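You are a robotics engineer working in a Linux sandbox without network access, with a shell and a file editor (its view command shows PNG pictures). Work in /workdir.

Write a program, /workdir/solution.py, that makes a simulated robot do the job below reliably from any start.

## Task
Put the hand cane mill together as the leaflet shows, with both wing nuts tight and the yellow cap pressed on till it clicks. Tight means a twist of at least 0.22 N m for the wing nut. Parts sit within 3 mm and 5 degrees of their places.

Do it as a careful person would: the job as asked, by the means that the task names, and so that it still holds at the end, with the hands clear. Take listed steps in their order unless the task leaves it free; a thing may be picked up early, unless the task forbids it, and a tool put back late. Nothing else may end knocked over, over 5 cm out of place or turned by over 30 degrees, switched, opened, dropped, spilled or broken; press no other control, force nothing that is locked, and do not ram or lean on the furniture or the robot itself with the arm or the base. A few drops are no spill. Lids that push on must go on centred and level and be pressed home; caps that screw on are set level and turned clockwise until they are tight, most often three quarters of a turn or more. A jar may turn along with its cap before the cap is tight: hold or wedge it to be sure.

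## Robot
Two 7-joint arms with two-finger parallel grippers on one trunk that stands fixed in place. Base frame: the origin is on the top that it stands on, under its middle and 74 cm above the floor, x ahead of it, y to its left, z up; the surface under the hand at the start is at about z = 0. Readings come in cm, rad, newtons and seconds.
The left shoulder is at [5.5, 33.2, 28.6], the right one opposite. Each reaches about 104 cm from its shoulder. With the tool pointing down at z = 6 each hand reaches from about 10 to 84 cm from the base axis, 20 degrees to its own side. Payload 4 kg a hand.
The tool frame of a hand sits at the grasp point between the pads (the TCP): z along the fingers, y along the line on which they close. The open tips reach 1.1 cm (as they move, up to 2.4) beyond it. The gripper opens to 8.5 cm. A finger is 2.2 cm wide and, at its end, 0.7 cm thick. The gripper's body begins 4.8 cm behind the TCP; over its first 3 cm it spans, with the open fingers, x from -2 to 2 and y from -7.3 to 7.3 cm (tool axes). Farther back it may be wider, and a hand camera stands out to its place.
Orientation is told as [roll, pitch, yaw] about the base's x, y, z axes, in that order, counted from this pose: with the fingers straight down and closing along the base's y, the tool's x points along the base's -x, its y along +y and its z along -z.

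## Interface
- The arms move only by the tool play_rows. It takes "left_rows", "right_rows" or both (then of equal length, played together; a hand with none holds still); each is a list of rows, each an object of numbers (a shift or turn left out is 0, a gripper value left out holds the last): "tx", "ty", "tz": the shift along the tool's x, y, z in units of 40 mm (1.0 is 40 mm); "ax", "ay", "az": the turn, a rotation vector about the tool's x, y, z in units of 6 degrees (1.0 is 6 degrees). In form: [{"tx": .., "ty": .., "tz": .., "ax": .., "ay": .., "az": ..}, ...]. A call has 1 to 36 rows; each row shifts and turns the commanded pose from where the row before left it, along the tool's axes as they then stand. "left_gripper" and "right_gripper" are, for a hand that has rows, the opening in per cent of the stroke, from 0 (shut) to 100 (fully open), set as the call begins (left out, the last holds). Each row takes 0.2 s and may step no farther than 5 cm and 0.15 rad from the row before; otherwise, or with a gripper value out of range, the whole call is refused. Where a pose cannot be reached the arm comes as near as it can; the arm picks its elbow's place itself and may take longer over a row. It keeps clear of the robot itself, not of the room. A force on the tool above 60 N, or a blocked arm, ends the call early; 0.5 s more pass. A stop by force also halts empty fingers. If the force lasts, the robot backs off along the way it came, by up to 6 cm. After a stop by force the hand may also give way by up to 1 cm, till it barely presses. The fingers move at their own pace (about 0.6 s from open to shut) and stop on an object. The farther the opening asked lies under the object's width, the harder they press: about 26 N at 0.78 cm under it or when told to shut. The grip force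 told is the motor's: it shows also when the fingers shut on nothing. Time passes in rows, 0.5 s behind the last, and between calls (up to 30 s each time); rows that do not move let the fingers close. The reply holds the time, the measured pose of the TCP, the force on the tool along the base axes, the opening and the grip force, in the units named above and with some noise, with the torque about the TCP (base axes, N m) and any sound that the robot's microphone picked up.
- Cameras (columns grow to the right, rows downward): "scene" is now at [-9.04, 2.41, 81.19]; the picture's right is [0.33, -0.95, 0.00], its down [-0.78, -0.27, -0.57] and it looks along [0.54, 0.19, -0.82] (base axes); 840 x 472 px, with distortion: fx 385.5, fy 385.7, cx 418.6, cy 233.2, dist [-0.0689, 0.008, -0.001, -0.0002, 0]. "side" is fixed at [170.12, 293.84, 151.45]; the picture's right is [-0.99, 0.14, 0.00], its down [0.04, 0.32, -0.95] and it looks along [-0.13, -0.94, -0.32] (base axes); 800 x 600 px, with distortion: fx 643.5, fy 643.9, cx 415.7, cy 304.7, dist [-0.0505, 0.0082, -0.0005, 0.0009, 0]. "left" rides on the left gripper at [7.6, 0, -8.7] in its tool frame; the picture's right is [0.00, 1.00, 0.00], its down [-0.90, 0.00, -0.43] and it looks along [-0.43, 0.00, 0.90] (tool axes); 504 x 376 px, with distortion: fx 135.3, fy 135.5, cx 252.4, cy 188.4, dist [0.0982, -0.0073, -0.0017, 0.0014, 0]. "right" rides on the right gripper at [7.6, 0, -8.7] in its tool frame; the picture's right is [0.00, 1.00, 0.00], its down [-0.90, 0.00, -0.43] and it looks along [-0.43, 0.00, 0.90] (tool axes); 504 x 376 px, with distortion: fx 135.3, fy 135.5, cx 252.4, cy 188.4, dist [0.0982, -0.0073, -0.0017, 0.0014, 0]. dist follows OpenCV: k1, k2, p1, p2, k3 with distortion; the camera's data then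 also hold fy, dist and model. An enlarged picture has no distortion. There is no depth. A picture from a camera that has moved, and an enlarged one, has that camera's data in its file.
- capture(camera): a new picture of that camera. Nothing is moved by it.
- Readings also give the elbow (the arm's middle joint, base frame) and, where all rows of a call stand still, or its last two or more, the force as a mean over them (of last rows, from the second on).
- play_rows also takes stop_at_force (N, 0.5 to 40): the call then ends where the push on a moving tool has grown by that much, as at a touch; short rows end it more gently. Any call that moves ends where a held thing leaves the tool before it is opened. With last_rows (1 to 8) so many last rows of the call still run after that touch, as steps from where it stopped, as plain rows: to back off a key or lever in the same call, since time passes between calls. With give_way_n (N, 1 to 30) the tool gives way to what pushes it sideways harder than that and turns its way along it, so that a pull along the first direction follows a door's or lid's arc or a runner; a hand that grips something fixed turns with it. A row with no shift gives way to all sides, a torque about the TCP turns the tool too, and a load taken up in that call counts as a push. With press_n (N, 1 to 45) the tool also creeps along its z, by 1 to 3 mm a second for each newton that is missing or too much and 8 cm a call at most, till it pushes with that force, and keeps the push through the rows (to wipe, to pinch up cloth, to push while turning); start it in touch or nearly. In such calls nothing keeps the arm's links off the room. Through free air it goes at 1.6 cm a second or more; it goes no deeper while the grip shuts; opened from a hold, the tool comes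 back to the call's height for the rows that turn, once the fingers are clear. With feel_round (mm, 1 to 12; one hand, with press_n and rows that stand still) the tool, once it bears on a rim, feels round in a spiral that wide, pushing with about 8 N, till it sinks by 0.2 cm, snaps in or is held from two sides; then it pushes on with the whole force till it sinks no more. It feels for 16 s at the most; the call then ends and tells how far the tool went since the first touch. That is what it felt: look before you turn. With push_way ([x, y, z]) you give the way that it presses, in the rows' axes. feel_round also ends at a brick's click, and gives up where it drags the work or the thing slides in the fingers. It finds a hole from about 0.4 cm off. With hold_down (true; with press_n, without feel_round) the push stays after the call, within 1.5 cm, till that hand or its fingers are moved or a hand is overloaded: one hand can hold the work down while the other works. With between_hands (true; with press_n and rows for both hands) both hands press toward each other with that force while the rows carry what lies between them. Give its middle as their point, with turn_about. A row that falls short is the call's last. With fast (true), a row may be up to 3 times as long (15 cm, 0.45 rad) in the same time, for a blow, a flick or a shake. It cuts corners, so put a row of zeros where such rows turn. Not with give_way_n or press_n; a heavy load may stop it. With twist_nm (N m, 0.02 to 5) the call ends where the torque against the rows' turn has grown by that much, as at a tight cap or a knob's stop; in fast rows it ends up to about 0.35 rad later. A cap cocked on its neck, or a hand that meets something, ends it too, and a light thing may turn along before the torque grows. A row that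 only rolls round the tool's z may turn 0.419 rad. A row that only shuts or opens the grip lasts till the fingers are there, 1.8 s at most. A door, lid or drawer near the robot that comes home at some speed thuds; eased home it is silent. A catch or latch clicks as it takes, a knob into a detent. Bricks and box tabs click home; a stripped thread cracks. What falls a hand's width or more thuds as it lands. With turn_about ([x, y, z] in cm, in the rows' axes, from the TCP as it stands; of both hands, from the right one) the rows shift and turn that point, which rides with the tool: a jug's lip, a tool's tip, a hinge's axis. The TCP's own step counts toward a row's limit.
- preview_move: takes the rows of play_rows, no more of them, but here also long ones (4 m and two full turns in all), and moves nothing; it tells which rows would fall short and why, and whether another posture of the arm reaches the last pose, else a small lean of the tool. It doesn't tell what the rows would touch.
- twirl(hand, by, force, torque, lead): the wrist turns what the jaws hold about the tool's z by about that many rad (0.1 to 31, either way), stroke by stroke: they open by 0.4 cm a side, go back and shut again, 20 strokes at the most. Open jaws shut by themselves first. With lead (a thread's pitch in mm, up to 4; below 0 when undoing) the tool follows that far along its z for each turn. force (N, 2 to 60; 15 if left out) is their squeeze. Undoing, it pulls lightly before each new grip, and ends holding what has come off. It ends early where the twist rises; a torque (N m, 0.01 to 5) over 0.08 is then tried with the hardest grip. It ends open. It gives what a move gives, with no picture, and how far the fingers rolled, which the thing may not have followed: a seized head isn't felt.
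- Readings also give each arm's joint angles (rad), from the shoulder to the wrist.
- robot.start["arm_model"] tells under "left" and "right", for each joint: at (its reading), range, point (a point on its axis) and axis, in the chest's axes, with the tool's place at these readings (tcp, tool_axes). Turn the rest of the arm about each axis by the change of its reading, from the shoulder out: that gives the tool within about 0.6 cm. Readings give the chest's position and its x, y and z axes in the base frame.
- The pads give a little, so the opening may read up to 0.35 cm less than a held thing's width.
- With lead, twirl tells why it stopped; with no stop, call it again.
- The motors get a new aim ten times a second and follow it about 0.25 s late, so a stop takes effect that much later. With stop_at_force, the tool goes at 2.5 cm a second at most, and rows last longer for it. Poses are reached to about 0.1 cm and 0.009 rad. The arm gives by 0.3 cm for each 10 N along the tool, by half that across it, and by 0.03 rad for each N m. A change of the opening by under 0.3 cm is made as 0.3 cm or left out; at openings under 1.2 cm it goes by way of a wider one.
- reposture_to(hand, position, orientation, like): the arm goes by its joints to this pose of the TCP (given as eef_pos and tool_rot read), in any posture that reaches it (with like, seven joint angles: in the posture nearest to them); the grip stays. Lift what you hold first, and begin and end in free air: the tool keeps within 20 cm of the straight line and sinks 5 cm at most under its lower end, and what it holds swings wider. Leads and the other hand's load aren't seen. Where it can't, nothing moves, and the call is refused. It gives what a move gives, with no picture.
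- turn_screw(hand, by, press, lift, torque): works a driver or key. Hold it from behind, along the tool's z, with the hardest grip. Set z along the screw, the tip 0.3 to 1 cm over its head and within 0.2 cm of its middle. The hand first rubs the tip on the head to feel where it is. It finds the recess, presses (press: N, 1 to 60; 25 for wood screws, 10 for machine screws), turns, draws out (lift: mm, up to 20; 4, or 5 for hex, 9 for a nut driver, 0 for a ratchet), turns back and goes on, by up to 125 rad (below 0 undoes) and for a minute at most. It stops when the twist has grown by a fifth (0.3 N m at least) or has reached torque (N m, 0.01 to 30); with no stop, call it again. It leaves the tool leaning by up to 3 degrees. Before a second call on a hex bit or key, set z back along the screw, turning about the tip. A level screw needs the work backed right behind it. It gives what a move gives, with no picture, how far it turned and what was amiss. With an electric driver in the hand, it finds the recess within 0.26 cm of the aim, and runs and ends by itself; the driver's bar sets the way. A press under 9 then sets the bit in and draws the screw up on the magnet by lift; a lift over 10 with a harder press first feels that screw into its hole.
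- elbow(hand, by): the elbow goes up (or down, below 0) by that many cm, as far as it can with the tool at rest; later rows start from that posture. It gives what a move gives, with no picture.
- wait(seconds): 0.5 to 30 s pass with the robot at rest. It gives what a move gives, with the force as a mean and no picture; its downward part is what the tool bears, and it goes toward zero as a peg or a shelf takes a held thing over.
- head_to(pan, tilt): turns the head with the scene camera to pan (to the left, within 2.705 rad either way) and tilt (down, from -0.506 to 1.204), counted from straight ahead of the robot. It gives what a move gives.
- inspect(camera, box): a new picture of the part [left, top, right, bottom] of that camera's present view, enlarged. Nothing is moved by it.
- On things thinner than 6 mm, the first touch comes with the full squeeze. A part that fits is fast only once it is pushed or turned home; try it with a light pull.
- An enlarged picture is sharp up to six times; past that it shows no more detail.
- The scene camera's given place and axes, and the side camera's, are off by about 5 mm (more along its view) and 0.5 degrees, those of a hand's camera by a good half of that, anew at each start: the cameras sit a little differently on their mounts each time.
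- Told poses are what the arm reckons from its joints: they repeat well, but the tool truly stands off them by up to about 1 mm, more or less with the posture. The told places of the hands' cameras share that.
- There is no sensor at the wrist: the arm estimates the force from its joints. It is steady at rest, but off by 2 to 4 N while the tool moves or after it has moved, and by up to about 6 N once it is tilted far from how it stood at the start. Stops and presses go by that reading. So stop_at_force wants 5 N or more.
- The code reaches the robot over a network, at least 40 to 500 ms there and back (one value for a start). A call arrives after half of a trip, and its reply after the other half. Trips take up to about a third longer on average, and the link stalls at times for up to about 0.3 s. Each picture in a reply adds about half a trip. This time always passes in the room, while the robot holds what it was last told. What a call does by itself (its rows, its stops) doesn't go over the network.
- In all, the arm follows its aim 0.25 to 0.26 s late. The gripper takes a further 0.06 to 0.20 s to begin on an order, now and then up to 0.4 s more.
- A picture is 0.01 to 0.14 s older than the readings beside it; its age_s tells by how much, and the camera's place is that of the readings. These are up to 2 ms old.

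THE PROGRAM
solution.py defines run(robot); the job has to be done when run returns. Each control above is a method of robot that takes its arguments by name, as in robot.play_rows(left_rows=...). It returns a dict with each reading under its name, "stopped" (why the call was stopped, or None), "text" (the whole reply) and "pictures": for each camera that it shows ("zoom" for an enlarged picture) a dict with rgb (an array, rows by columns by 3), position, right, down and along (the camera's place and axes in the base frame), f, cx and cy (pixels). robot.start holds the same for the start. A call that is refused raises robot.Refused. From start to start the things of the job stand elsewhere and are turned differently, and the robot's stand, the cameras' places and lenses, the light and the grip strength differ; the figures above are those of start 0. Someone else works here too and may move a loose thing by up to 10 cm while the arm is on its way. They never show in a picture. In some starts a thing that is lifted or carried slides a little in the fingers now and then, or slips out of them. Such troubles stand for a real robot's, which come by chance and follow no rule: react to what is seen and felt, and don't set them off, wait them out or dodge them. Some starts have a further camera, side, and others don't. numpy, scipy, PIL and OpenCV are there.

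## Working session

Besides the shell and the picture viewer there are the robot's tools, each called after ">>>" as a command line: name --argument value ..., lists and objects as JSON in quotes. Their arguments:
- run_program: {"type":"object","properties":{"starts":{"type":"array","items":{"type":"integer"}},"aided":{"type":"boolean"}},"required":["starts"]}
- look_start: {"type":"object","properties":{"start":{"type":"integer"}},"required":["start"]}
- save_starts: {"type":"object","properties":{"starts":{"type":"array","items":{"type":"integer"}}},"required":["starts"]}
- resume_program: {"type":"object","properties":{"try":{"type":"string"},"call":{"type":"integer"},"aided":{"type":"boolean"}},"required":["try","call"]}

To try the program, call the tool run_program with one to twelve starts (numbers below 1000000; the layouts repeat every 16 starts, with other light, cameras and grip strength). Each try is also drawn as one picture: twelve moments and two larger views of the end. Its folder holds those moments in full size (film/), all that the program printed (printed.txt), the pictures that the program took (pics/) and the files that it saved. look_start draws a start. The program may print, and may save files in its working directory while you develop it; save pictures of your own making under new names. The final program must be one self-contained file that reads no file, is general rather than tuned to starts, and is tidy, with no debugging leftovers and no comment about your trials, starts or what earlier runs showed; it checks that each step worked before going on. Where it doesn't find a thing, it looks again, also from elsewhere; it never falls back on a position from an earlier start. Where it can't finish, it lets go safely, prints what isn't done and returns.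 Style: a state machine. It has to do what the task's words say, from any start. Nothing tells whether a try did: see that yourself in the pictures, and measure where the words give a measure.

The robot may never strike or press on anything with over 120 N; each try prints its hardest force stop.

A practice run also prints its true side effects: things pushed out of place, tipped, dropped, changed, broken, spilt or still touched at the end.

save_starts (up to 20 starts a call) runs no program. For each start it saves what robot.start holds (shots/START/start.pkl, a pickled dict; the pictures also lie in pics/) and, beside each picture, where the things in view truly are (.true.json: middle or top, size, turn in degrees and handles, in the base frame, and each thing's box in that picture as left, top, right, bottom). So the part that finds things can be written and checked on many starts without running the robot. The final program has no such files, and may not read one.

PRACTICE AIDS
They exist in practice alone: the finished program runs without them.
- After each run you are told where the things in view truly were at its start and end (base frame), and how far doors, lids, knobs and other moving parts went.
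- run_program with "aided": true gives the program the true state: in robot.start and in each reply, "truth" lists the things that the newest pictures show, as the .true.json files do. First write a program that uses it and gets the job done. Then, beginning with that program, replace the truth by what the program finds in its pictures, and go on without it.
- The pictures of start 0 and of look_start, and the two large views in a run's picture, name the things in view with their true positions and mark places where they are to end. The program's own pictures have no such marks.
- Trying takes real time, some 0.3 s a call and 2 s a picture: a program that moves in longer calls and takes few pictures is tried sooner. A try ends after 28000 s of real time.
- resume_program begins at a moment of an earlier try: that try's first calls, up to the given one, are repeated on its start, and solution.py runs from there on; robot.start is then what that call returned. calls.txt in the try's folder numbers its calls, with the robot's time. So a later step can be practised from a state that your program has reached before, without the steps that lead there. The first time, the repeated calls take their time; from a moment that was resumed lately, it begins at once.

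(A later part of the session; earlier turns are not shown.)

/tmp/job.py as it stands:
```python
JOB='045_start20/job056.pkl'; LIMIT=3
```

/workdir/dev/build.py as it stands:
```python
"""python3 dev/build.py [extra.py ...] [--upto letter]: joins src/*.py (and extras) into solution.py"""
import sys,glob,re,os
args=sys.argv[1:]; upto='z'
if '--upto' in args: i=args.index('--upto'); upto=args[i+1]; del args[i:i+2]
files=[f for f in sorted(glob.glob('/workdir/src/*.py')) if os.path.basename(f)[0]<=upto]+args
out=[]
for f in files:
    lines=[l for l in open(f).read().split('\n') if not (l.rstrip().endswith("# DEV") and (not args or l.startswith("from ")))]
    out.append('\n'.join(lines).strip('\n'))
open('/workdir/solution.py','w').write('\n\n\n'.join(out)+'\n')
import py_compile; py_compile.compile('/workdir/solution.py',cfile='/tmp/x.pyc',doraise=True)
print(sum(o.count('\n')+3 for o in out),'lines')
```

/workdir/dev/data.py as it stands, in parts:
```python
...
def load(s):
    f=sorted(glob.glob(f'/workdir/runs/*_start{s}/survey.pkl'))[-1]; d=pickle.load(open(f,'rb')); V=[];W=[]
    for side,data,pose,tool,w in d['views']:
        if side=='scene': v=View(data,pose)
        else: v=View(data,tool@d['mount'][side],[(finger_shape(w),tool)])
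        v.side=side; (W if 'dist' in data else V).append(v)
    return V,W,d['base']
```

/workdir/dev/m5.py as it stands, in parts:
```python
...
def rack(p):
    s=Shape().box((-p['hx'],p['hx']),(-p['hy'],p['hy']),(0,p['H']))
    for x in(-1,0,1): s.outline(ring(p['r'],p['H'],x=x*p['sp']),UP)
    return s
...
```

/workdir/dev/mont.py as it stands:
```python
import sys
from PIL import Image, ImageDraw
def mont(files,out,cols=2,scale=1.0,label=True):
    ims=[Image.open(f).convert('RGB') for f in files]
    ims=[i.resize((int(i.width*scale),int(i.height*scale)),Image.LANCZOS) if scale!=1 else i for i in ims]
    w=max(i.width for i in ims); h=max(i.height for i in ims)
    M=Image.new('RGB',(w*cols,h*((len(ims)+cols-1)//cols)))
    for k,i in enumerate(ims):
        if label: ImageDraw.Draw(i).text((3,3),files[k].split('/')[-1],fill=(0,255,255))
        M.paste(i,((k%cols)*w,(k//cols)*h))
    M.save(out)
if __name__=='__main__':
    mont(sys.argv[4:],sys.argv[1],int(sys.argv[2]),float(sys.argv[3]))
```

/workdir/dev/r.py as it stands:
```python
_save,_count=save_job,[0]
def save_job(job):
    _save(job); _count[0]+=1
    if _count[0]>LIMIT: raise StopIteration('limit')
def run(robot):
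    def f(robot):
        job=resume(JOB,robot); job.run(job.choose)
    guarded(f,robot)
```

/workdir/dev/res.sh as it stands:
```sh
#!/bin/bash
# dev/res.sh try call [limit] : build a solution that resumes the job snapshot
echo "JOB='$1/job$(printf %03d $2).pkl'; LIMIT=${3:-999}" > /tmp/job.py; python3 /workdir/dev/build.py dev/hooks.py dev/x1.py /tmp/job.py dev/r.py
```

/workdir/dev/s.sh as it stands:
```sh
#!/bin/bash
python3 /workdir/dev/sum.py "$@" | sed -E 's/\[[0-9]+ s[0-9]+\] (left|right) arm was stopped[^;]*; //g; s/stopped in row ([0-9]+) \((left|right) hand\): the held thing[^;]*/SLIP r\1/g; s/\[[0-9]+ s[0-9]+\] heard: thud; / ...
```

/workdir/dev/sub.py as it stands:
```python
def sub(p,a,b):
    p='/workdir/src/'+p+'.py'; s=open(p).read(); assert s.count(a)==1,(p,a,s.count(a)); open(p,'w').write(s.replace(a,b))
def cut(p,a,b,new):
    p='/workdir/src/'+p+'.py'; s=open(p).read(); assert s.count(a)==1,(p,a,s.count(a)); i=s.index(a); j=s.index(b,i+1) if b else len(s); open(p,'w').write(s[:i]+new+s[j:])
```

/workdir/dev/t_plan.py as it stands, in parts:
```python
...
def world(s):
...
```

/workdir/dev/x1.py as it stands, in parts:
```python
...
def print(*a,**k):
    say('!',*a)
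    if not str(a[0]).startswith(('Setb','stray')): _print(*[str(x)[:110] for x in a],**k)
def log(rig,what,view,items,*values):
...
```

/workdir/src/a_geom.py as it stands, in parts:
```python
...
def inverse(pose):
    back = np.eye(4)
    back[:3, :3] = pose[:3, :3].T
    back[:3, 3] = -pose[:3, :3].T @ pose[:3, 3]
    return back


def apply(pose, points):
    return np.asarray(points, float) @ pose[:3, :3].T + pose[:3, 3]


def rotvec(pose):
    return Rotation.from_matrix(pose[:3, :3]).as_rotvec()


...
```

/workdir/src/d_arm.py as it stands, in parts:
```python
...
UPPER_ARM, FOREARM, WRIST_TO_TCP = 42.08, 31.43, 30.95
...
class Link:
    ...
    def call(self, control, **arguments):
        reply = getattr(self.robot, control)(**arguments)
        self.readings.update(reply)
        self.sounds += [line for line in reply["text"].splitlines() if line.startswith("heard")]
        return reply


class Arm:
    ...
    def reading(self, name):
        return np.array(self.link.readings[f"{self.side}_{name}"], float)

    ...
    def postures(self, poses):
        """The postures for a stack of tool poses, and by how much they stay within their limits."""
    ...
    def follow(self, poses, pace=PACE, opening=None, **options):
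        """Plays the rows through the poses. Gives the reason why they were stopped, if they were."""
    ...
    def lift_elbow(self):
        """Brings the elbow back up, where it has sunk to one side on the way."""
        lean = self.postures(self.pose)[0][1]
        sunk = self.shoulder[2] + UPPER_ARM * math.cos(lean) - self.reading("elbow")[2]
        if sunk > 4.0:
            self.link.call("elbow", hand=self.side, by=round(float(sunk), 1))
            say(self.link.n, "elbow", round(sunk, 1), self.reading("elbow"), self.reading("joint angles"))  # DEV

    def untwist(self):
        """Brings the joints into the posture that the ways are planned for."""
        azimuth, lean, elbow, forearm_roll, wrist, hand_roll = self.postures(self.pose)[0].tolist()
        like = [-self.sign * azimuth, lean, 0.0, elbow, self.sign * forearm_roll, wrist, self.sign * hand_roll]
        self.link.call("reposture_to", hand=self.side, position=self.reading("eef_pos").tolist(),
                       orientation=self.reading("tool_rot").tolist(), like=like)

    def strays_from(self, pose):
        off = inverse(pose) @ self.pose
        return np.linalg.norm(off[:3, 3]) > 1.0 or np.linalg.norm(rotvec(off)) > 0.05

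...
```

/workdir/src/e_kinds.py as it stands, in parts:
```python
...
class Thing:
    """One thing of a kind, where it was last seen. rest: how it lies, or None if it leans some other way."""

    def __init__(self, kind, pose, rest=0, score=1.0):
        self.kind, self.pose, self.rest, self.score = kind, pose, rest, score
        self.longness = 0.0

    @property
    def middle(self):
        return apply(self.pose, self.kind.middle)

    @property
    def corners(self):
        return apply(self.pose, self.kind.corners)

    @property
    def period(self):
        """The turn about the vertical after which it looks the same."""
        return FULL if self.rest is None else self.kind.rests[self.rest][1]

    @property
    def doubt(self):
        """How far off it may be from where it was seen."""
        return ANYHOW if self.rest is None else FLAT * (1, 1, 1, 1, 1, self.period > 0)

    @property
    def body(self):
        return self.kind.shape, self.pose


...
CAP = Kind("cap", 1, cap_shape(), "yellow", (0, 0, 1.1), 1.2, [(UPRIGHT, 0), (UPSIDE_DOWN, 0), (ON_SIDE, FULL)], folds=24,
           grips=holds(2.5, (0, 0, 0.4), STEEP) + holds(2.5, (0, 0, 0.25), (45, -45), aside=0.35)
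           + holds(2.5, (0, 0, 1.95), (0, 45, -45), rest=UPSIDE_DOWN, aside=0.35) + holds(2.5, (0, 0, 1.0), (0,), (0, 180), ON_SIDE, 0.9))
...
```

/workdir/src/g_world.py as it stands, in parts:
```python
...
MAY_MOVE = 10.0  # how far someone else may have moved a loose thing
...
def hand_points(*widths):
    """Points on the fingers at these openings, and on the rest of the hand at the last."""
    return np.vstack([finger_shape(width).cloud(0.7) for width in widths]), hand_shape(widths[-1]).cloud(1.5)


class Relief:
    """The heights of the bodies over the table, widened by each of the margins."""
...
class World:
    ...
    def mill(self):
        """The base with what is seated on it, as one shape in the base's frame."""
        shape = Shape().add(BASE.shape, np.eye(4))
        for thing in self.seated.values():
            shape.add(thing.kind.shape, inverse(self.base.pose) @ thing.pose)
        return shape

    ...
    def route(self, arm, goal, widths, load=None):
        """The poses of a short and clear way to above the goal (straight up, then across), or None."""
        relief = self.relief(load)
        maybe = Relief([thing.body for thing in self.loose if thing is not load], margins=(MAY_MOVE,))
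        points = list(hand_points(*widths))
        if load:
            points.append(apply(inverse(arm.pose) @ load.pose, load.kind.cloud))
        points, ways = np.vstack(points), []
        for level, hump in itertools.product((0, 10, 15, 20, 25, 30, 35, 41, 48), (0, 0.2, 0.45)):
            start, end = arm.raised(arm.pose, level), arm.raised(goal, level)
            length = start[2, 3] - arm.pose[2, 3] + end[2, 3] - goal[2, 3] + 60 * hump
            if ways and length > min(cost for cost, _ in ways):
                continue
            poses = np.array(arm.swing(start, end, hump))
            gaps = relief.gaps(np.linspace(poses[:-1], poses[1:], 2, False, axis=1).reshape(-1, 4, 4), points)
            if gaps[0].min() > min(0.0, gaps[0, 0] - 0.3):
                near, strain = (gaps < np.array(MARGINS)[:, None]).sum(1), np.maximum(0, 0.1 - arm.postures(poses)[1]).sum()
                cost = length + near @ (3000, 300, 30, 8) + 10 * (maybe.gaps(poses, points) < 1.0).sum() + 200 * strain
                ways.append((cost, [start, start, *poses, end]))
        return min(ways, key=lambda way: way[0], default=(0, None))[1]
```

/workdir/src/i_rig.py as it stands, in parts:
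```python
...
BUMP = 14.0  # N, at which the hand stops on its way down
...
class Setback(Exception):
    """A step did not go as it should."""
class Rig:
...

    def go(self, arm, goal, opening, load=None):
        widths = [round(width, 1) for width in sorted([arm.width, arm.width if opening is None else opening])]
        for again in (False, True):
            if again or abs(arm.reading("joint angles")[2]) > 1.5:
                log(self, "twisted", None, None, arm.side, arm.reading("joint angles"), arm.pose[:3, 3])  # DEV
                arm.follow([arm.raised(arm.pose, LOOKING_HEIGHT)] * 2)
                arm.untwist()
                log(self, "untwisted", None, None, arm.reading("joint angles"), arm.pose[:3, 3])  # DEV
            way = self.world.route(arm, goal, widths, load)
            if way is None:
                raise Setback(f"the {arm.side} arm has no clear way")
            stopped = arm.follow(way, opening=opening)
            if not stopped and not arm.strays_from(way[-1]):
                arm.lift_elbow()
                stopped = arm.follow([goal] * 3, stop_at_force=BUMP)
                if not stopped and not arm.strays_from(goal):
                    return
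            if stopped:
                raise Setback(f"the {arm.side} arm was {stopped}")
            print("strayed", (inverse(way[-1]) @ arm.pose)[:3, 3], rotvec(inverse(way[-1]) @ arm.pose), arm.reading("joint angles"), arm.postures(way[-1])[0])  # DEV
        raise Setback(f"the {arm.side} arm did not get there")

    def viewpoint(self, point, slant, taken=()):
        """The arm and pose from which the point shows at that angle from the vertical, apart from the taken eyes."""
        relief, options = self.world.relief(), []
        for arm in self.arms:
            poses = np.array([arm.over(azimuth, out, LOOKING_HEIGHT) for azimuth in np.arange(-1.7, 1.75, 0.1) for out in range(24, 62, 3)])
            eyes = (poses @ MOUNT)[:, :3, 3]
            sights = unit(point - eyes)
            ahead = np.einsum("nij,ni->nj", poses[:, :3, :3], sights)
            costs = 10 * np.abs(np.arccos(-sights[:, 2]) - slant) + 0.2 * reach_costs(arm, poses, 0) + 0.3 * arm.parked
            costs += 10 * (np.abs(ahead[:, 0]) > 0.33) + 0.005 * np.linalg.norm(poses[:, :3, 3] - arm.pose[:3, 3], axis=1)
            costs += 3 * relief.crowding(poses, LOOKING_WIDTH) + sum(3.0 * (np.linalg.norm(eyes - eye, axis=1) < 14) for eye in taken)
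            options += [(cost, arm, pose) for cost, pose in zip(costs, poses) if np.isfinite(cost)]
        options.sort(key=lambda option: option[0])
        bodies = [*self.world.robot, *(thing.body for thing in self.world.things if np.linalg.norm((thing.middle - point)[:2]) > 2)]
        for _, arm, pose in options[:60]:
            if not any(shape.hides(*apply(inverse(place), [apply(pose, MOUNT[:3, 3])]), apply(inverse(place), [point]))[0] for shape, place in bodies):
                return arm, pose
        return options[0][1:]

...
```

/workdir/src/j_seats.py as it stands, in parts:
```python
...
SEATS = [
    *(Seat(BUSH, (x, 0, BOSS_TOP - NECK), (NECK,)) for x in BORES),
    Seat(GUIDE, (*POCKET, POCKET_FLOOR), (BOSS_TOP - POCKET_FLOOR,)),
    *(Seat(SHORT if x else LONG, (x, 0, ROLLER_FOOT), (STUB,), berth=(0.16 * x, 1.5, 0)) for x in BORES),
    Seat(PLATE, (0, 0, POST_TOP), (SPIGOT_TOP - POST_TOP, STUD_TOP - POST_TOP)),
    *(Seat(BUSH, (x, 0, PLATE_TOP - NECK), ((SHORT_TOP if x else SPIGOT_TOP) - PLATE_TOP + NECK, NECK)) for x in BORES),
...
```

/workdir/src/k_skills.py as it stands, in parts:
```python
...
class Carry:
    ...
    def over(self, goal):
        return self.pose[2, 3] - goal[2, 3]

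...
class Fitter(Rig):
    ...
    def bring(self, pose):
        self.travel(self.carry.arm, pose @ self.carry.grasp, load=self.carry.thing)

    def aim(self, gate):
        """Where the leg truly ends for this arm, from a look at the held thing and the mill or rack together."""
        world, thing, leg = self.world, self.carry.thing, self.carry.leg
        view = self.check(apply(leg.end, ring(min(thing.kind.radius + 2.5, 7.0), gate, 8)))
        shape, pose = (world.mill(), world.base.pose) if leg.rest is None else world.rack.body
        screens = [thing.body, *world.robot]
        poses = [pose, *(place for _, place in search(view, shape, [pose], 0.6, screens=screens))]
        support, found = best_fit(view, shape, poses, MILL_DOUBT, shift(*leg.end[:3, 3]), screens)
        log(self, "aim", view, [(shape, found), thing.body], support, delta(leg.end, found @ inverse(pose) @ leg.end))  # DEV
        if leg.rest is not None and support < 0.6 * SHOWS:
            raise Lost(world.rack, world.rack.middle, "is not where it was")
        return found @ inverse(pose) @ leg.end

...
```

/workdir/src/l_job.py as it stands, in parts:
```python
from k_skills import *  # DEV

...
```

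```bash
cd /workdir; cat > /tmp/e.py <<'E'
exec(open('/workdir/dev/sub.py').read())
sub('k_skills','''        shape, pose = (world.mill(), world.base.pose) if leg.rest is None else world.rack.body
''','''        shape, pose = (world.mill(), world.base.pose) if leg.rest is None else world.rack.body
        if thing.kind is CAP:  # it fits closely, and the crank's hub shows how the shaft leans in its bushes
            shape, pose = world.seated[SEATS[-2]].body
''')
sub('k_skills','load=self.carry.thing)','load=self.carry)')
sub('g_world','''        """The poses of a short and clear way to above the goal (straight up, then across), or None."""
        relief = self.relief(load)
        maybe = Relief([thing.body for thing in self.loose if thing is not load], margins=(MAY_MOVE,))
        points = list(hand_points(*widths))
        if load:
            points.append(apply(inverse(arm.pose) @ load.pose, load.kind.cloud))
''','''        """The poses of a short and clear way to above the goal (straight up, then across), or None."""
        held, points = load and load.thing, list(hand_points(*widths))
        relief = self.relief(held)
        maybe = Relief([thing.body for thing in self.loose if thing is not held], margins=(MAY_MOVE,))
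        if load:
            points.append(apply(inverse(load.grasp), held.kind.cloud))
''')
cut('i_rig','    def go(self','    def viewpoint(','''    def go(self, arm, goal, opening, load=None):
        """Brings the hand to the goal. An arm that has twisted itself is put right when its hand is empty, or if it strays."""
        for again in (False, True):
            if again or arm.twisted and not load:
                log(self, "twisted", None, None, arm.side, arm.reading("joint angles"), arm.pose[:3, 3])  # DEV
                self.cross(arm, arm.upright_toward(goal), opening, load)
                arm.untwist()
                log(self, "untwisted", None, None, arm.reading("joint angles"), arm.pose[:3, 3])  # DEV
            if self.cross(arm, goal, opening, load) and (again or load or not arm.twisted):
                arm.lift_elbow()
                if stopped := arm.follow([goal] * 3, stop_at_force=BUMP):
                    raise Setback(f"the {arm.side} arm was {stopped}")
                if not arm.strays_from(goal):
                    return
            print("strayed", (inverse(goal) @ arm.pose)[:3, 3], rotvec(inverse(goal) @ arm.pose), arm.reading("joint angles"), arm.postures(goal)[0])  # DEV
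        raise Setback(f"the {arm.side} arm did not get there")

    def cross(self, arm, goal, opening, load):
        """Brings the hand up and across to above the goal. Tells whether it got there."""
        widths = [round(width, 1) for width in sorted([arm.width, arm.width if opening is None else opening])]
        way = self.world.route(arm, goal, widths, load)
        if way is None:
            raise Setback(f"the {arm.side} arm has no clear way")
        if stopped := arm.follow(way, opening=opening):
            raise Setback(f"the {arm.side} arm was {stopped}")
        return not arm.strays_from(way[-1])

''')
sub('d_arm','''    def untwist(self):
        """Brings the joints into the posture that the ways are planned for."""
''','''    @property
    def twisted(self):
        return abs(self.reading("joint angles")[2]) > 1.5

    def upright_toward(self, goal):
        """A pose on the goal's side in which the upper arm stands upright, so that it can turn about itself."""
        return self.over(np.clip(self.postures(goal)[0][0], -0.7, 0.7), FOREARM, 44)

    def untwist(self):
        """Brings the joints into the posture that the ways are planned for, if they find a way there."""
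''')
sub('d_arm','''        self.link.call("reposture_to", hand=self.side, position=self.reading("eef_pos").tolist(),
                       orientation=self.reading("tool_rot").tolist(), like=like)
''','''        with contextlib.suppress(self.link.robot.Refused):
            self.link.call("reposture_to", hand=self.side, position=self.reading("eef_pos").tolist(),
                           orientation=self.reading("tool_rot").tolist(), like=like)
''')
E
python3 /tmp/e.py; cat dev/sub.py; grep -n "route(" dev/*.py; sed -n '/def go(/,/def viewpoint/p' src/i_rig.py | head -5; ls runs/050_start43/job*|tail -2;  ls runs/050_start47/job*|tail -2
```

```text
def sub(p,a,b):
    p='/workdir/src/'+p+'.py'; s=open(p).read(); assert s.count(a)==1,(p,a,s.count(a)); open(p,'w').write(s.replace(a,b))
def cut(p,a,b,new):
    p='/workdir/src/'+p+'.py'; s=open(p).read(); assert s.count(a)==1,(p,a,s.count(a)); i=s.index(a); j=s.index(b,i+1) if b else len(s); open(p,'w').write(s[:i]+new+s[j:])
dev/t_route.py:7:    r=W.route(arm,goal,[w,w],load)
    def go(self, arm, goal, opening, load=None):
        """Brings the hand to the goal. An arm that has twisted itself is put right when its hand is empty, or if it strays."""
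        for again in (False, True):
            if again or arm.twisted and not load:
                log(self, "twisted", None, None, arm.side, arm.reading("joint angles"), arm.pose[:3, 3])  # DEV
runs/050_start43/job242.pkl
runs/050_start43/job265.pkl
runs/050_start47/job427.pkl
runs/050_start47/job508.pkl
```

```bash
cd /workdir; sed -n 1,14p dev/t_route.py; dev/res.sh 050_start43 265 1
```

```text
# every planned leg of the layouts, with its routes: prints FAILs, missing ways and close ways
exec(open('/workdir/dev/t_plan.py').read().split("if __name__")[0])
def put(arm,pose):
    R=arm.link.readings; s=arm.side
    R[s+'_eef_pos']=pose[:3,3]; R[s+'_tool_rot']=Rotation.from_matrix((pose@DOWN)[:3,:3]).as_euler('xyz'); R[s+'_joint angles']=[0]*6+[arm.sign*arm.postures(pose)[0][5]]
def way(W,arm,goal,w,load,out,what):
    r=W.route(arm,goal,[w,w],load)
    if r is None: out.append('NOWAY '+what)
    else:
        g=W.relief(load).gaps(r[1:-1],np.vstack(hand_points(w))).min(1); m=arm.postures(np.array(r))[1].min()
        if g[1]<0.3 or m<-0.02: out.append(f'close {what} {fmt(g)} m{m:.2f}')
    put(arm,goal)
for s in map(int,sys.argv[1:]):
    W=world(s); job=Job.__new__(Job); job.world=W; job.early=0; out=[]; n=0; legs=0; last=None
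2191 lines
```

>>> resume_program --try "050_start43" --call 265

```text
start 43: the program ran to its end; ended at 704 s after 27 calls; force stops 0; side effects: none; picture: runs/051_start43/film.png
truly, at the start (base frame, cm): flanged bush middle [40.8, -15.5, 1.3], turned -111.0 degrees; flanged bush middle [30.8, 32.7, 1.3], turned -104.0 degrees; flanged bush middle [36.4, -7.6, 1.3], turned 23.0 degrees; flanged bush middle [37.3, -21.1, 1.3], turned 5.0 degrees; flanged bush middle [40.1, 7.6, 1.3], turned -146.0 degrees; flanged bush middle [26.7, 7.7, 1.3], turned -75.0 degrees; short-shaft roller middle [25.2, -18.5, 2.6], turned 75.0 degrees; gear middle [37.0, 49.1, 1.2], turned 165.0 degrees; long-shaft roller middle [31.7, -7.9, 2.6], turned -126.0 degrees; gear middle [20.0, 63.7, 1.2], turned 154.0 degrees; short-shaft roller middle [6.7, 18.5, 7.7], turned -147.0 degrees; gear middle [24.5, 79.5, 1.2], turned 175.0 degrees; bearing plate middle [36.5, 25.0, 0.7], turned 90.0 degrees; crank middle [20.6, 46.6, 3.9], turned -68.0 degrees; cane guide middle [9.8, 65.7, 4.5], turned 159.0 degrees; wing nut middle [28.4, 45.9, 0.7], turned -78.0 degrees
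truly, at the end (base frame, cm): flanged bush middle [19.9, 25.0, 4.6], turned -97.0 degrees; flanged bush middle [32.6, 32.9, 1.3], turned -100.0 degrees; flanged bush middle [36.4, -7.6, 1.3], turned 23.0 degrees; flanged bush middle [19.9, 19.5, 4.6], turned 6.0 degrees; flanged bush middle [40.1, 7.6, 1.3], turned -146.0 degrees; flanged bush middle [20.0, 30.6, 4.6], turned -92.0 degrees; short-shaft roller middle [19.9, 30.6, 11.5], turned -74.0 degrees; gear middle [37.0, 49.1, 1.2], turned 165.0 degrees; long-shaft roller middle [19.9, 25.0, 13.2], turned 86.0 degrees; gear middle [20.0, 63.7, 1.2], turned 154.0 degrees; short-shaft roller middle [19.9, 19.6, 11.5], turned -149.0 degrees; gear middle [24.5, 79.5, 1.2], turned 175.0 degrees; bearing plate middle [20.1, 25.0, 14.9], turned 90.0 degrees; crank middle [20.6, 46.6, 3.9], turned -68.0 degrees; cane guide middle [24.5, 22.3, 7.7], turned 90.0 degrees; wing nut middle [28.4, 45.9, 0.7], turned -78.0 degrees
CRASH StopIteration('limit')
```

```bash
cd /workdir; cut -c1-170 runs/051_start43/log.txt | head -12; sed -i 's/    r=W.route(arm,goal,\[w,w\],load)/    r=W.route(arm,goal,[w,w],load and types.SimpleNamespace(thing=load,grasp=inverse(load.pose)@arm.pose))/; s/^def put(arm,pose):/import types\ndef put(arm,pose):/' dev/t_route.py; python3 dev/t_route.py 0 11 2>&1 | tail -3 | cut -c1-200
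```

```text
265 CHOOSE 7 plate 3.97 ('plate', '[36.4 25.0 .70]', 'left', False, 20, 0, None) 637.10
! strayed [-1.58  0.25 -4.73] [-0.    0.    0.01] [ 2.88 -0.96  1.81  2.12  1.08  1.43 -0.08] [-0.59  0.61  2.13  0.48  0.66  0.56]
268 twisted left [2.9 -.96 1.8 2.1 1.1 1.4 -.08] [36.1 23.3 10.0]
270 untwisted [.74 .00 .15 1.4 .00 1.7 -.01] [32.1 15.6 44.0]
273 sight 0.97 [.21 .00 -.00 .00 .00 -.95]
274 down [.02 -.01 -.03 .19 -.19 .17]
277 check 0.87 [-.02 -.00 .06 -.12 -.36 .04] 4.41 -4.90
280 check 0.93 [.15 -.01 .27 -.28 1.4 -.04] 4.41 -4.80
280 aim 0.00 [.00 .00 .00 .00 -.00 -.00]
281 line 1 [-.01 .04 -.03 -.06 .09 -.41]
282 lower False 3.82
283 check 0.91 [-.03 .01 .05 .20 -.23 .03] 4.41 -3.50
0 25 
11 24 
```

```bash
cd /workdir; sed -n 13,22p runs/051_start43/log.txt | cut -c1-120; for d in runs/050* runs/045*; do awk '/CHOOSE/{s=$3} $2=="aim" && $3<0.5 && s!=17{printf "s%s:%s ",s,$3}' $d/log.txt; done; echo; python3 dev/mont.py /tmp/m.jpg 2 0.6 runs/051_start43/280_aim.jpg runs/051_start43/283_aim.jpg
```

```text
283 aim 0.69 [.31 .18 -.11 -.00 -.00 .50]
284 line 1 [.03 -.02 .04 .07 .01 .03]
285 lower True 2.22
286 feel it sank and bears again, or is held from two  [-.10 -.09 .83 -.83 .57 -.97]
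287 check 0.92 [-.04 -.01 -.01 -.01 4.2 -.08] 4.41 -2.20
288 level [.00 .00 .00 -5.1 .56 -.01] [-.01 -.03 .05 -.37 .36 .12]
289 lower True 0.08
292 sits 0.90 [-.13 -.20 .15 -1.2 1.6 -.47]
Traceback (most recent call last):
  File "solution.py", line 2172, in guarded
s7:0.00 s7:0.00 s7:0.00 s7:0.00 s7:0.00 s7:0.00 s7:0.00 
```

View /tmp/m.jpg

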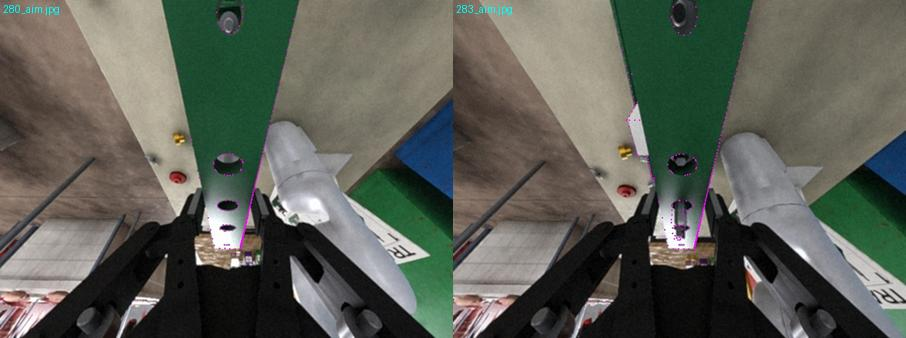

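```bash
cd /workdir; python3 dev/build.py dev/hooks.py dev/x1.py
```

```text
2178 lines
```

>>> run_program --starts '[48,49,50,51,52,53,54,55]'

```text
start 48: the program ran to its end; ended at 1865 s after 772 calls; force stops 0; side effects: none; picture: runs/052_start48/film.png
truly, at the start (base frame, cm): flanged bush middle [50.0, 9.6, 1.3], turned 90.0 degrees; flanged bush middle [52.0, 2.1, 1.3], turned -7.0 degrees; flanged bush middle [61.3, -17.1, 1.3], turned 77.0 degrees; flanged bush middle [59.4, 11.9, 1.3], turned 27.0 degrees; flanged bush middle [56.0, -8.6, 1.3], turned 155.0 degrees; flanged bush middle [54.8, -12.9, 1.3], turned -75.0 degrees; short-shaft roller middle [28.8, 17.4, 7.7], turned -63.0 degrees; gear middle [59.6, 39.8, 1.2], turned 71.0 degrees; long-shaft roller middle [20.5, 19.5, 9.4], turned 99.0 degrees; gear middle [29.5, 37.2, 1.2], turned 6.0 degrees; short-shaft roller middle [43.8, -14.6, 2.6], turned -98.0 degrees; gear middle [35.5, 59.5, 1.2], turned 158.0 degrees; bearing plate middle [51.4, 31.7, 0.7], turned 94.0 degrees; crank middle [53.2, 69.4, 3.9], turned 132.0 degrees; cane guide middle [50.1, 60.0, 4.5], turned 171.0 degrees; wing nut middle [41.2, 44.0, 0.7], turned -136.0 degrees
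truly, at the end (base frame, cm): flanged bush middle [40.1, 30.5, 4.6], turned 36.0 degrees; flanged bush middle [39.9, 24.9, 4.6], turned 21.0 degrees; flanged bush middle [40.0, 19.5, 4.6], turned 24.0 degrees; flanged bush middle [39.8, 24.9, 15.6], turned -155.0 degrees; flanged bush middle [40.0, 30.6, 15.6], turned -23.0 degrees; flanged bush middle [39.9, 19.6, 15.6], turned -47.0 degrees; short-shaft roller middle [39.9, 19.5, 11.5], turned 71.0 degrees; gear middle [39.9, 19.6, 18.0], turned 126.0 degrees; long-shaft roller middle [39.8, 24.9, 13.2], turned 151.0 degrees; gear middle [40.1, 30.6, 18.0], turned -7.0 degrees; short-shaft roller middle [40.0, 30.6, 11.5], turned 0.0 degrees; gear middle [39.8, 24.9, 18.0], turned -81.0 degrees; bearing plate middle [40.0, 25.0, 14.9], turned -90.0 degrees; crank middle [39.7, 30.6, 22.9], turned 91.0 degrees; cane guide middle [44.5, 22.2, 7.7], turned 90.0 degrees; wing nut middle [40.0, 37.5, 16.8], turned 89.0 degrees
The mill is put together.

start 49: the program ran to its end; ended at 1662 s after 716 calls; force stops 0; side effects: none; picture: runs/052_start49/film.png
truly, at the start (base frame, cm): flanged bush middle [23.2, -32.0, 1.3], turned -171.0 degrees; flanged bush middle [33.4, -20.5, 1.3], turned 101.0 degrees; flanged bush middle [29.2, -5.2, 1.3], turned -36.0 degrees; flanged bush middle [13.3, -23.3, 1.3], turned 6.0 degrees; flanged bush middle [15.9, 5.4, 1.3], turned 118.0 degrees; flanged bush middle [23.4, -27.9, 1.3], turned -86.0 degrees; short-shaft roller middle [17.0, 18.7, 7.7], turned 111.0 degrees; gear middle [54.7, 4.4, 1.2], turned -128.0 degrees; long-shaft roller middle [44.9, -6.2, 9.4], turned -173.0 degrees; gear middle [70.0, 17.2, 1.2], turned 131.0 degrees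; short-shaft roller middle [25.9, -18.1, 2.6], turned -126.0 degrees; gear middle [57.2, 49.9, 1.2], turned 84.0 degrees; bearing plate middle [40.1, 24.7, 0.7], turned -139.0 degrees; crank middle [64.1, 43.6, 3.9], turned -112.0 degrees; cane guide middle [54.9, 37.6, 4.5], turned 140.0 degrees; wing nut middle [87.6, 33.4, 0.7], turned 39.0 degrees
truly, at the end (base frame, cm): flanged bush middle [35.0, 6.7, 4.6], turned 135.0 degrees; flanged bush middle [35.0, 6.7, 15.6], turned 147.0 degrees; flanged bush middle [42.8, 14.5, 4.6], turned -6.0 degrees; flanged bush middle [38.8, 10.6, 15.6], turned 37.0 degrees; flanged bush middle [38.9, 10.6, 4.6], turned 58.0 degrees; flanged bush middle [42.8, 14.5, 15.6], turned 127.0 degrees; short-shaft roller middle [35.0, 6.7, 11.5], turned 29.0 degrees; gear middle [35.0, 6.6, 18.0], turned 141.0 degrees; long-shaft roller middle [38.8, 10.6, 13.2], turned -72.0 degrees; gear middle [38.8, 10.6, 18.0], turned 54.0 degrees; short-shaft roller middle [42.8, 14.5, 11.5], turned 17.0 degrees; gear middle [42.8, 14.5, 18.0], turned 129.0 degrees; bearing plate middle [38.9, 10.6, 14.9], turned 45.0 degrees; crank middle [42.6, 14.8, 22.9], turned 48.0 degrees; cane guide middle [40.1, 5.4, 7.7], turned -135.0 degrees; wing nut middle [47.7, 19.5, 16.9], turned 54.0 degrees
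The mill is put together.

start 50: the program ran to its end; ended at 1404 s after 571 calls; force stops 0; side effects: none; picture: runs/052_start50/film.png
truly, at the start (base frame, cm): flanged bush middle [43.4, 4.9, 1.3], turned -1.0 degrees; flanged bush middle [59.6, -23.6, 1.3], turned 90.0 degrees; flanged bush middle [47.0, -13.2, 1.3], turned -23.0 degrees; flanged bush middle [31.0, 23.9, 1.3], turned 165.0 degrees; flanged bush middle [49.9, 6.8, 1.3], turned -32.0 degrees; flanged bush middle [36.5, -25.5, 1.3], turned 127.0 degrees; short-shaft roller middle [20.2, 5.2, 7.7], turned 170.0 degrees; gear middle [32.9, 46.6, 1.2], turned 70.0 degrees; long-shaft roller middle [51.7, -21.8, 9.4], turned -81.0 degrees; gear middle [42.2, 49.8, 1.2], turned -49.0 degrees; short-shaft roller middle [54.9, -12.8, 7.7], turned 96.0 degrees; gear middle [56.5, 32.4, 1.2], turned -57.0 degrees; bearing plate middle [57.1, 9.1, 0.7], turned -94.0 degrees; crank middle [56.1, 61.8, 3.9], turned 30.0 degrees; cane guide middle [22.1, 25.1, 4.5], turned 47.0 degrees; wing nut middle [50.0, 53.2, 0.7], turned 113.0 degrees
truly, at the end (base frame, cm): flanged bush middle [40.1, 19.6, 15.6], turned -30.0 degrees; flanged bush middle [40.0, 30.6, 4.6], turned 36.0 degrees; flanged bush middle [40.0, 25.1, 15.6], turned -152.0 degrees; flanged bush middle [40.1, 30.6, 15.6], turned -111.0 degrees; flanged bush middle [40.0, 25.1, 4.6], turned -17.0 degrees; flanged bush middle [40.0, 19.6, 4.6], turned 126.0 degrees; short-shaft roller middle [40.0, 30.6, 11.5], turned -58.0 degrees; gear middle [40.0, 19.6, 18.0], turned -114.0 degrees; long-shaft roller middle [40.0, 25.1, 13.2], turned 37.0 degrees; gear middle [40.0, 30.6, 18.0], turned -66.0 degrees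; short-shaft roller middle [40.0, 19.6, 11.5], turned 134.0 degrees; gear middle [40.0, 25.1, 18.0], turned 43.0 degrees; bearing plate middle [40.0, 25.1, 14.9], turned -90.0 degrees; crank middle [39.4, 30.7, 22.9], turned 97.0 degrees; cane guide middle [44.5, 22.3, 7.7], turned -90.0 degrees; wing nut middle [40.0, 37.5, 16.8], turned -87.0 degrees
The mill is put together.

start 51: the program ran to its end; ended at 1804 s after 746 calls; force stops 0; side effects: none; picture: runs/052_start51/film.png
truly, at the start (base frame, cm): flanged bush middle [48.0, 12.2, 1.3], turned -68.0 degrees; flanged bush middle [41.2, 7.6, 1.3], turned 126.0 degrees; flanged bush middle [46.1, -23.0, 1.3], turned -33.0 degrees; flanged bush middle [16.3, 1.9, 1.3], turned -48.0 degrees; flanged bush middle [50.1, -15.8, 1.3], turned -103.0 degrees; flanged bush middle [15.5, -26.1, 1.3], turned -96.0 degrees; short-shaft roller middle [35.8, -9.9, 7.7], turned -76.0 degrees; gear middle [41.4, 54.7, 1.2], turned -180.0 degrees; long-shaft roller middle [16.2, 18.1, 9.4], turned 100.0 degrees; gear middle [32.8, 65.2, 1.2], turned -100.0 degrees; short-shaft roller middle [46.8, -6.9, 7.7], turned -102.0 degrees; gear middle [16.1, 27.6, 1.2], turned -172.0 degrees; bearing plate middle [42.6, 35.2, 0.7], turned 88.0 degrees; crank middle [18.9, 40.0, 3.9], turned -67.0 degrees; cane guide middle [30.8, 57.7, 4.5], turned -1.0 degrees; wing nut middle [21.7, 71.1, 0.7], turned 38.0 degrees
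truly, at the end (base frame, cm): flanged bush middle [30.0, 19.5, 4.6], turned 65.0 degrees; flanged bush middle [30.1, 25.0, 4.6], turned 120.0 degrees; flanged bush middle [30.0, 30.6, 4.6], turned -143.0 degrees; flanged bush middle [30.0, 19.5, 15.6], turned -114.0 degrees; flanged bush middle [30.0, 25.0, 15.6], turned 115.0 degrees; flanged bush middle [30.0, 30.5, 15.6], turned -82.0 degrees; short-shaft roller middle [30.0, 19.5, 11.5], turned -46.0 degrees; gear middle [30.0, 19.5, 18.0], turned 6.0 degrees; long-shaft roller middle [30.0, 25.0, 13.2], turned 93.0 degrees; gear middle [30.0, 25.1, 18.0], turned -142.0 degrees; short-shaft roller middle [30.0, 30.6, 11.5], turned -94.0 degrees; gear middle [30.0, 30.6, 18.0], turned -42.0 degrees; bearing plate middle [30.1, 25.1, 14.9], turned -90.0 degrees; crank middle [29.6, 30.8, 22.8], turned 93.0 degrees; cane guide middle [34.5, 22.3, 7.7], turned -90.0 degrees; wing nut middle [30.0, 12.5, 16.8], turned 63.0 degrees
The mill is put together.

start 52: the program ran to its end; ended at 1822 s after 657 calls; force stops 0; side effects: none; picture: runs/052_start52/film.png
truly, at the start (base frame, cm): flanged bush middle [60.8, -3.6, 1.3], turned 84.0 degrees; flanged bush middle [31.2, 11.9, 1.3], turned 48.0 degrees; flanged bush middle [46.4, -20.6, 1.3], turned 160.0 degrees; flanged bush middle [47.3, -7.0, 1.3], turned -171.0 degrees; flanged bush middle [53.6, -4.0, 1.3], turned -99.0 degrees; flanged bush middle [58.6, -11.1, 1.3], turned -158.0 degrees; short-shaft roller middle [37.4, -23.2, 2.6], turned 72.0 degrees; gear middle [24.9, 39.1, 1.2], turned -91.0 degrees; long-shaft roller middle [38.2, 7.3, 9.4], turned 168.0 degrees; gear middle [42.3, 67.4, 1.2], turned 88.0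 degrees; short-shaft roller middle [53.8, 4.6, 7.7], turned -151.0 degrees; gear middle [29.4, 53.5, 1.2], turned 156.0 degrees; bearing plate middle [57.7, 30.3, 0.7], turned 88.0 degrees; crank middle [26.4, 69.6, 3.9], turned 53.0 degrees; cane guide middle [51.1, 64.9, 4.5], turned 104.0 degrees; wing nut middle [41.0, 56.0, 0.7], turned -173.0 degrees
truly, at the end (base frame, cm): flanged bush middle [40.1, 19.5, 15.6], turned 158.0 degrees; flanged bush middle [40.0, 30.5, 15.6], turned -96.0 degrees; flanged bush middle [40.0, 30.5, 4.6], turned 55.0 degrees; flanged bush middle [40.1, 19.5, 4.6], turned 25.0 degrees; flanged bush middle [40.0, 25.0, 15.6], turned 115.0 degrees; short-shaft roller middle [40.0, 30.5, 11.5], turned 180.0 degrees; gear middle [40.0, 30.5, 18.0], turned -66.0 degrees; long-shaft roller middle [40.0, 24.9, 13.2], turned -144.0 degrees; gear middle [40.0, 24.9, 18.0], turned -138.0 degrees; short-shaft roller middle [40.1, 19.5, 11.5], turned -61.0 degrees; gear middle [40.1, 19.5, 18.0], turned 66.0 degrees; bearing plate middle [40.0, 25.1, 14.9], turned -90.0 degrees; crank middle [39.4, 30.6, 22.9], turned 96.0 degrees; cane guide middle [44.5, 22.2, 7.7], turned -90.0 degrees; wing nut middle [40.0, 12.5, 16.8], turned 67.0 degrees; wing nut middle [40.0, 37.5, 16.8], turned 93.0 degrees
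The mill is put together.

start 53: the program ran to its end; ended at 1878 s after 707 calls; force stops 0; side effects: none; picture: runs/052_start53/film.png
truly, at the start (base frame, cm): flanged bush middle [61.4, -5.0, 1.3], turned 93.0 degrees; flanged bush middle [31.0, 21.1, 1.3], turned -146.0 degrees; flanged bush middle [62.8, 28.7, 1.3], turned -120.0 degrees; flanged bush middle [48.5, 5.2, 1.3], turned -77.0 degrees; flanged bush middle [50.4, 22.5, 1.3], turned 51.0 degrees; flanged bush middle [57.7, 5.4, 1.3], turned -141.0 degrees; short-shaft roller middle [45.5, -29.6, 2.6], turned 7.0 degrees; gear middle [43.7, 45.3, 1.2], turned 43.0 degrees; long-shaft roller middle [25.2, 7.4, 9.4], turned 86.0 degrees; gear middle [31.8, 34.8, 1.2], turned -89.0 degrees; short-shaft roller middle [54.5, -10.1, 7.7], turned -21.0 degrees; gear middle [53.9, 74.1, 1.2], turned -67.0 degrees; bearing plate middle [56.5, 25.0, 0.7], turned 90.0 degrees; crank middle [36.8, 65.0, 3.9], turned 111.0 degrees; cane guide middle [47.2, 56.0, 4.5], turned -154.0 degrees; wing nut middle [32.9, 76.9, 0.7], turned -106.0 degrees
truly, at the end (base frame, cm): flanged bush middle [40.0, 24.9, 15.6], turned 143.0 degrees; flanged bush middle [40.0, 30.5, 15.6], turned -67.0 degrees; flanged bush middle [40.0, 30.6, 4.6], turned 74.0 degrees; flanged bush middle [40.0, 19.4, 4.6], turned 96.0 degrees; flanged bush middle [40.0, 19.4, 15.6], turned -26.0 degrees; flanged bush middle [39.9, 24.9, 4.6], turned -113.0 degrees; short-shaft roller middle [40.0, 19.4, 11.5], turned 15.0 degrees; gear middle [40.0, 19.4, 18.0], turned -113.0 degrees; long-shaft roller middle [39.9, 24.8, 13.2], turned -149.0 degrees; gear middle [40.0, 30.6, 18.0], turned -126.0 degrees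; short-shaft roller middle [40.0, 30.6, 11.5], turned 0.0 degrees; gear middle [39.9, 24.8, 18.0], turned -20.0 degrees; bearing plate middle [40.0, 24.9, 14.9], turned -90.0 degrees; crank middle [39.9, 30.5, 22.9], turned 91.0 degrees; cane guide middle [44.6, 22.3, 7.7], turned -90.0 degrees; wing nut middle [40.0, 37.5, 16.8], turned -75.0 degrees
The mill is put together.

start 54: the program ran to its end; ended at 1358 s after 573 calls; force stops 0; side effects: none; picture: runs/052_start54/film.png
truly, at the start (base frame, cm): flanged bush middle [26.7, 2.0, 1.3], turned -22.0 degrees; flanged bush middle [10.1, 14.0, 1.3], turned -170.0 degrees; flanged bush middle [31.7, -7.2, 1.3], turned -145.0 degrees; flanged bush middle [31.5, -15.6, 1.3], turned 44.0 degrees; flanged bush middle [40.1, -4.6, 1.3], turned -161.0 degrees; flanged bush middle [25.2, -11.1, 1.3], turned -140.0 degrees; short-shaft roller middle [5.9, -19.9, 7.7], turned -90.0 degrees; gear middle [27.6, 44.9, 1.2], turned -73.0 degrees; long-shaft roller middle [34.4, 3.3, 9.4], turned -119.0 degrees; gear middle [41.1, 52.2, 1.2], turned -157.0 degrees; short-shaft roller middle [22.1, -26.2, 7.7], turned -106.0 degrees; gear middle [16.0, 48.9, 1.2], turned -100.0 degrees; bearing plate middle [33.8, 23.0, 0.7], turned 91.0 degrees; crank middle [9.7, 57.2, 3.9], turned 180.0 degrees; cane guide middle [17.1, 75.9, 4.5], turned 58.0 degrees; wing nut middle [30.6, 79.4, 0.7], turned 5.0 degrees
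truly, at the end (base frame, cm): flanged bush middle [20.1, 24.8, 15.5], turned -113.0 degrees; flanged bush middle [20.1, 19.3, 15.6], turned -158.0 degrees; flanged bush middle [20.0, 30.5, 4.6], turned -92.0 degrees; flanged bush middle [20.1, 19.4, 4.6], turned -154.0 degrees; flanged bush middle [20.1, 30.5, 15.6], turned -126.0 degrees; short-shaft roller middle [20.0, 30.5, 11.5], turned -106.0 degrees; gear middle [20.1, 19.3, 18.0], turned 126.0 degrees; long-shaft roller middle [20.1, 24.8, 13.2], turned 154.0 degrees; gear middle [20.1, 24.8, 18.0], turned 161.0 degrees; short-shaft roller middle [20.1, 19.3, 11.5], turned -165.0 degrees; gear middle [20.0, 30.5, 18.0], turned -162.0 degrees; bearing plate middle [20.0, 25.0, 14.9], turned 90.0 degrees; crank middle [19.7, 30.5, 22.9], turned 94.0 degrees; cane guide middle [24.5, 22.3, 7.7], turned -90.0 degrees; wing nut middle [20.0, 12.5, 16.8], turned 62.0 degrees; wing nut middle [20.0, 37.5, 16.8], turned 91.0 degrees
The mill is put together.

start 55: the program ran to its end; ended at 1659 s after 632 calls; force stops 0; side effects: none; picture: runs/052_start55/film.png
truly, at the start (base frame, cm): flanged bush middle [39.8, 5.1, 1.3], turned 81.0 degrees; flanged bush middle [39.1, -2.1, 1.3], turned -174.0 degrees; flanged bush middle [50.9, -10.4, 1.3], turned -167.0 degrees; flanged bush middle [18.2, 11.8, 1.3], turned -176.0 degrees; flanged bush middle [45.4, 14.0, 1.3], turned -89.0 degrees; flanged bush middle [8.2, 8.7, 1.3], turned -26.0 degrees; short-shaft roller middle [47.9, 5.2, 7.7], turned -144.0 degrees; gear middle [20.6, 26.4, 1.2], turned -95.0 degrees; long-shaft roller middle [41.1, -8.8, 9.4], turned 83.0 degrees; gear middle [40.2, 55.9, 1.2], turned 179.0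 degrees; short-shaft roller middle [35.4, -20.3, 7.7], turned -88.0 degrees; gear middle [26.9, 43.9, 1.2], turned -58.0 degrees; bearing plate middle [45.8, 34.8, 0.7], turned 68.0 degrees; crank middle [44.8, 72.9, 3.9], turned 72.0 degrees; cane guide middle [29.3, 69.1, 4.5], turned -78.0 degrees; wing nut middle [33.5, 79.3, 0.7], turned 24.0 degrees
truly, at the end (base frame, cm): flanged bush middle [30.0, 25.0, 15.6], turned -23.0 degrees; flanged bush middle [29.9, 30.6, 4.6], turned -21.0 degrees; flanged bush middle [30.0, 24.9, 4.6], turned -176.0 degrees; flanged bush middle [30.0, 19.4, 15.6], turned 153.0 degrees; flanged bush middle [30.0, 19.5, 4.6], turned 152.0 degrees; short-shaft roller middle [30.0, 19.4, 11.5], turned -47.0 degrees; gear middle [29.9, 25.0, 18.0], turned -87.0 degrees; long-shaft roller middle [29.9, 25.0, 13.2], turned 153.0 degrees; gear middle [30.1, 19.4, 18.0], turned 126.0 degrees; short-shaft roller middle [29.9, 30.6, 11.5], turned -22.0 degrees; gear middle [29.9, 30.6, 18.0], turned -91.0 degrees; bearing plate middle [29.9, 25.0, 14.9], turned -90.0 degrees; crank middle [29.6, 30.7, 22.9], turned 93.0 degrees; cane guide middle [34.5, 22.2, 7.7], turned 90.0 degrees; wing nut middle [30.0, 12.5, 16.8], turned 66.0 degrees; wing nut middle [30.0, 37.5, 16.8], turned -119.0 degrees
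The mill is put together.
```

```bash
cd /workdir; dev/s.sh 052; cat runs/052_start48/printed.txt | tail -5 | cut -c1-300; ls runs/052_start48/ | grep -vE "jpg|pkl"
```

```text
052_start48 calls 770 t1812.80: [66 s0] wing nut has turned in fingers; [74 s0] wing nut lies another way; [115 s2] bush is not where it was; [134 s2] feel>.28; [138 s2] feel>.63; [141 s2] feel>.60; [144 s2] feel>.61; [150 s2] feel>.44; [154 s2] feel>.47; [157 s2] feel>.48; [160 s2] feel>.49; [167 s2] feel>.47; [170 s2] feel>.50; [179 s2] feel>.50; [182 s2] feel>.54; [185 s2] feel>.55; [193 s2] feel>.50; [196 s2] feel>.57; [199 s2] feel>.54; [202 s2] feel>.54; [211 s2] feel>.51; [214 s2] feel>.54; [217 s2] bush does not go in; [242 s2] feel>.14; [247 s2] sits 0.95 [.13 -.34 .25; [260 s3] feel>-.05; [358 s7] feel>-.13; [684 s14] feel>-.06; [770 s17] The mill is put together.
052_start49 calls 714 t1609.00: [146 s3] feel>-.04; [250 s7] feel>1.3; [260 s8] bush lies another way; [307 s10] bush lies another way; [465 s12] wing nut lies another way; [592 s13] SLIP r9; [680 s16] feel>-.12; [714 s17] The mill is put together.
052_start50 calls 569 t1352.90: [190 s7] feel>-.20; [198 s8] bush lies another way; [569 s17] The mill is put together.
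052_start51 calls 744 t1751.10: [129 s2] feel>.42; [145 s3] SLIP r9; [168 s3] feel>.01; [250 s7] feel>-.20; [419 s12] SLIP r3; [419 s12] wing nut does not lift freely; [425 s12] wing nut is not where it was; [431 s12] sits 0.22 [.23 .24 1.5; [434 s12] sits 0.23 [.01 -.01 -.03; [437 s12] sits 0.26 [-.03 .01 -.08; [513 s12] SLIP r10; [611 s13] SLIP r4; [744 s17] The mill is put together.
052_start52 calls 655 t1757.10: [58 s0] wing nut has turned in fingers; [66 s0] wing nut lies another way; [104 s2] bush is not where it was; [146 s3] feel>-.02; [260 s7] feel>-.34; [444 s12] wing nut has turned in fingers; [452 s12] wing nut lies another way; [655 s17] The mill is put together.
052_start53 calls 705 t1823.10: [123 s3] feel>.82; [129 s3] feel>-.09; [162 s5] SLIP r10; [176 s5] sits 0.26 [.54 .10 1.8; [179 s5] sits 0.30 [-.11 .13 .45; [182 s5] sits 0.25 [-.33 -.06 2.2; [275 s7] feel>-.34; [300 s8] feel>-.15; [501 s12] feel>.70; [705 s17] The mill is put together.
052_start54 calls 571 t1307.00: [74 s1] bush is not where it was; [209 s7] feel>-.59; [571 s17] The mill is put together.
052_start55 calls 630 t1576.50: [218 s7] feel>-.09; [239 s8] feel>-.06; [415 s12] feel>1.0; [418 s12] feel>1.0; [421 s12] feel>1.0; [424 s12] feel>1.0; [425 s12] wing nut has turned in fingers; [617 s17] feel>1.2; [625 s17] feel>.24; [630 s17] The mill is put together.
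The mill is put together.
calls.txt
film
film.png
log.txt
pics
printed.txt
solution.py
```

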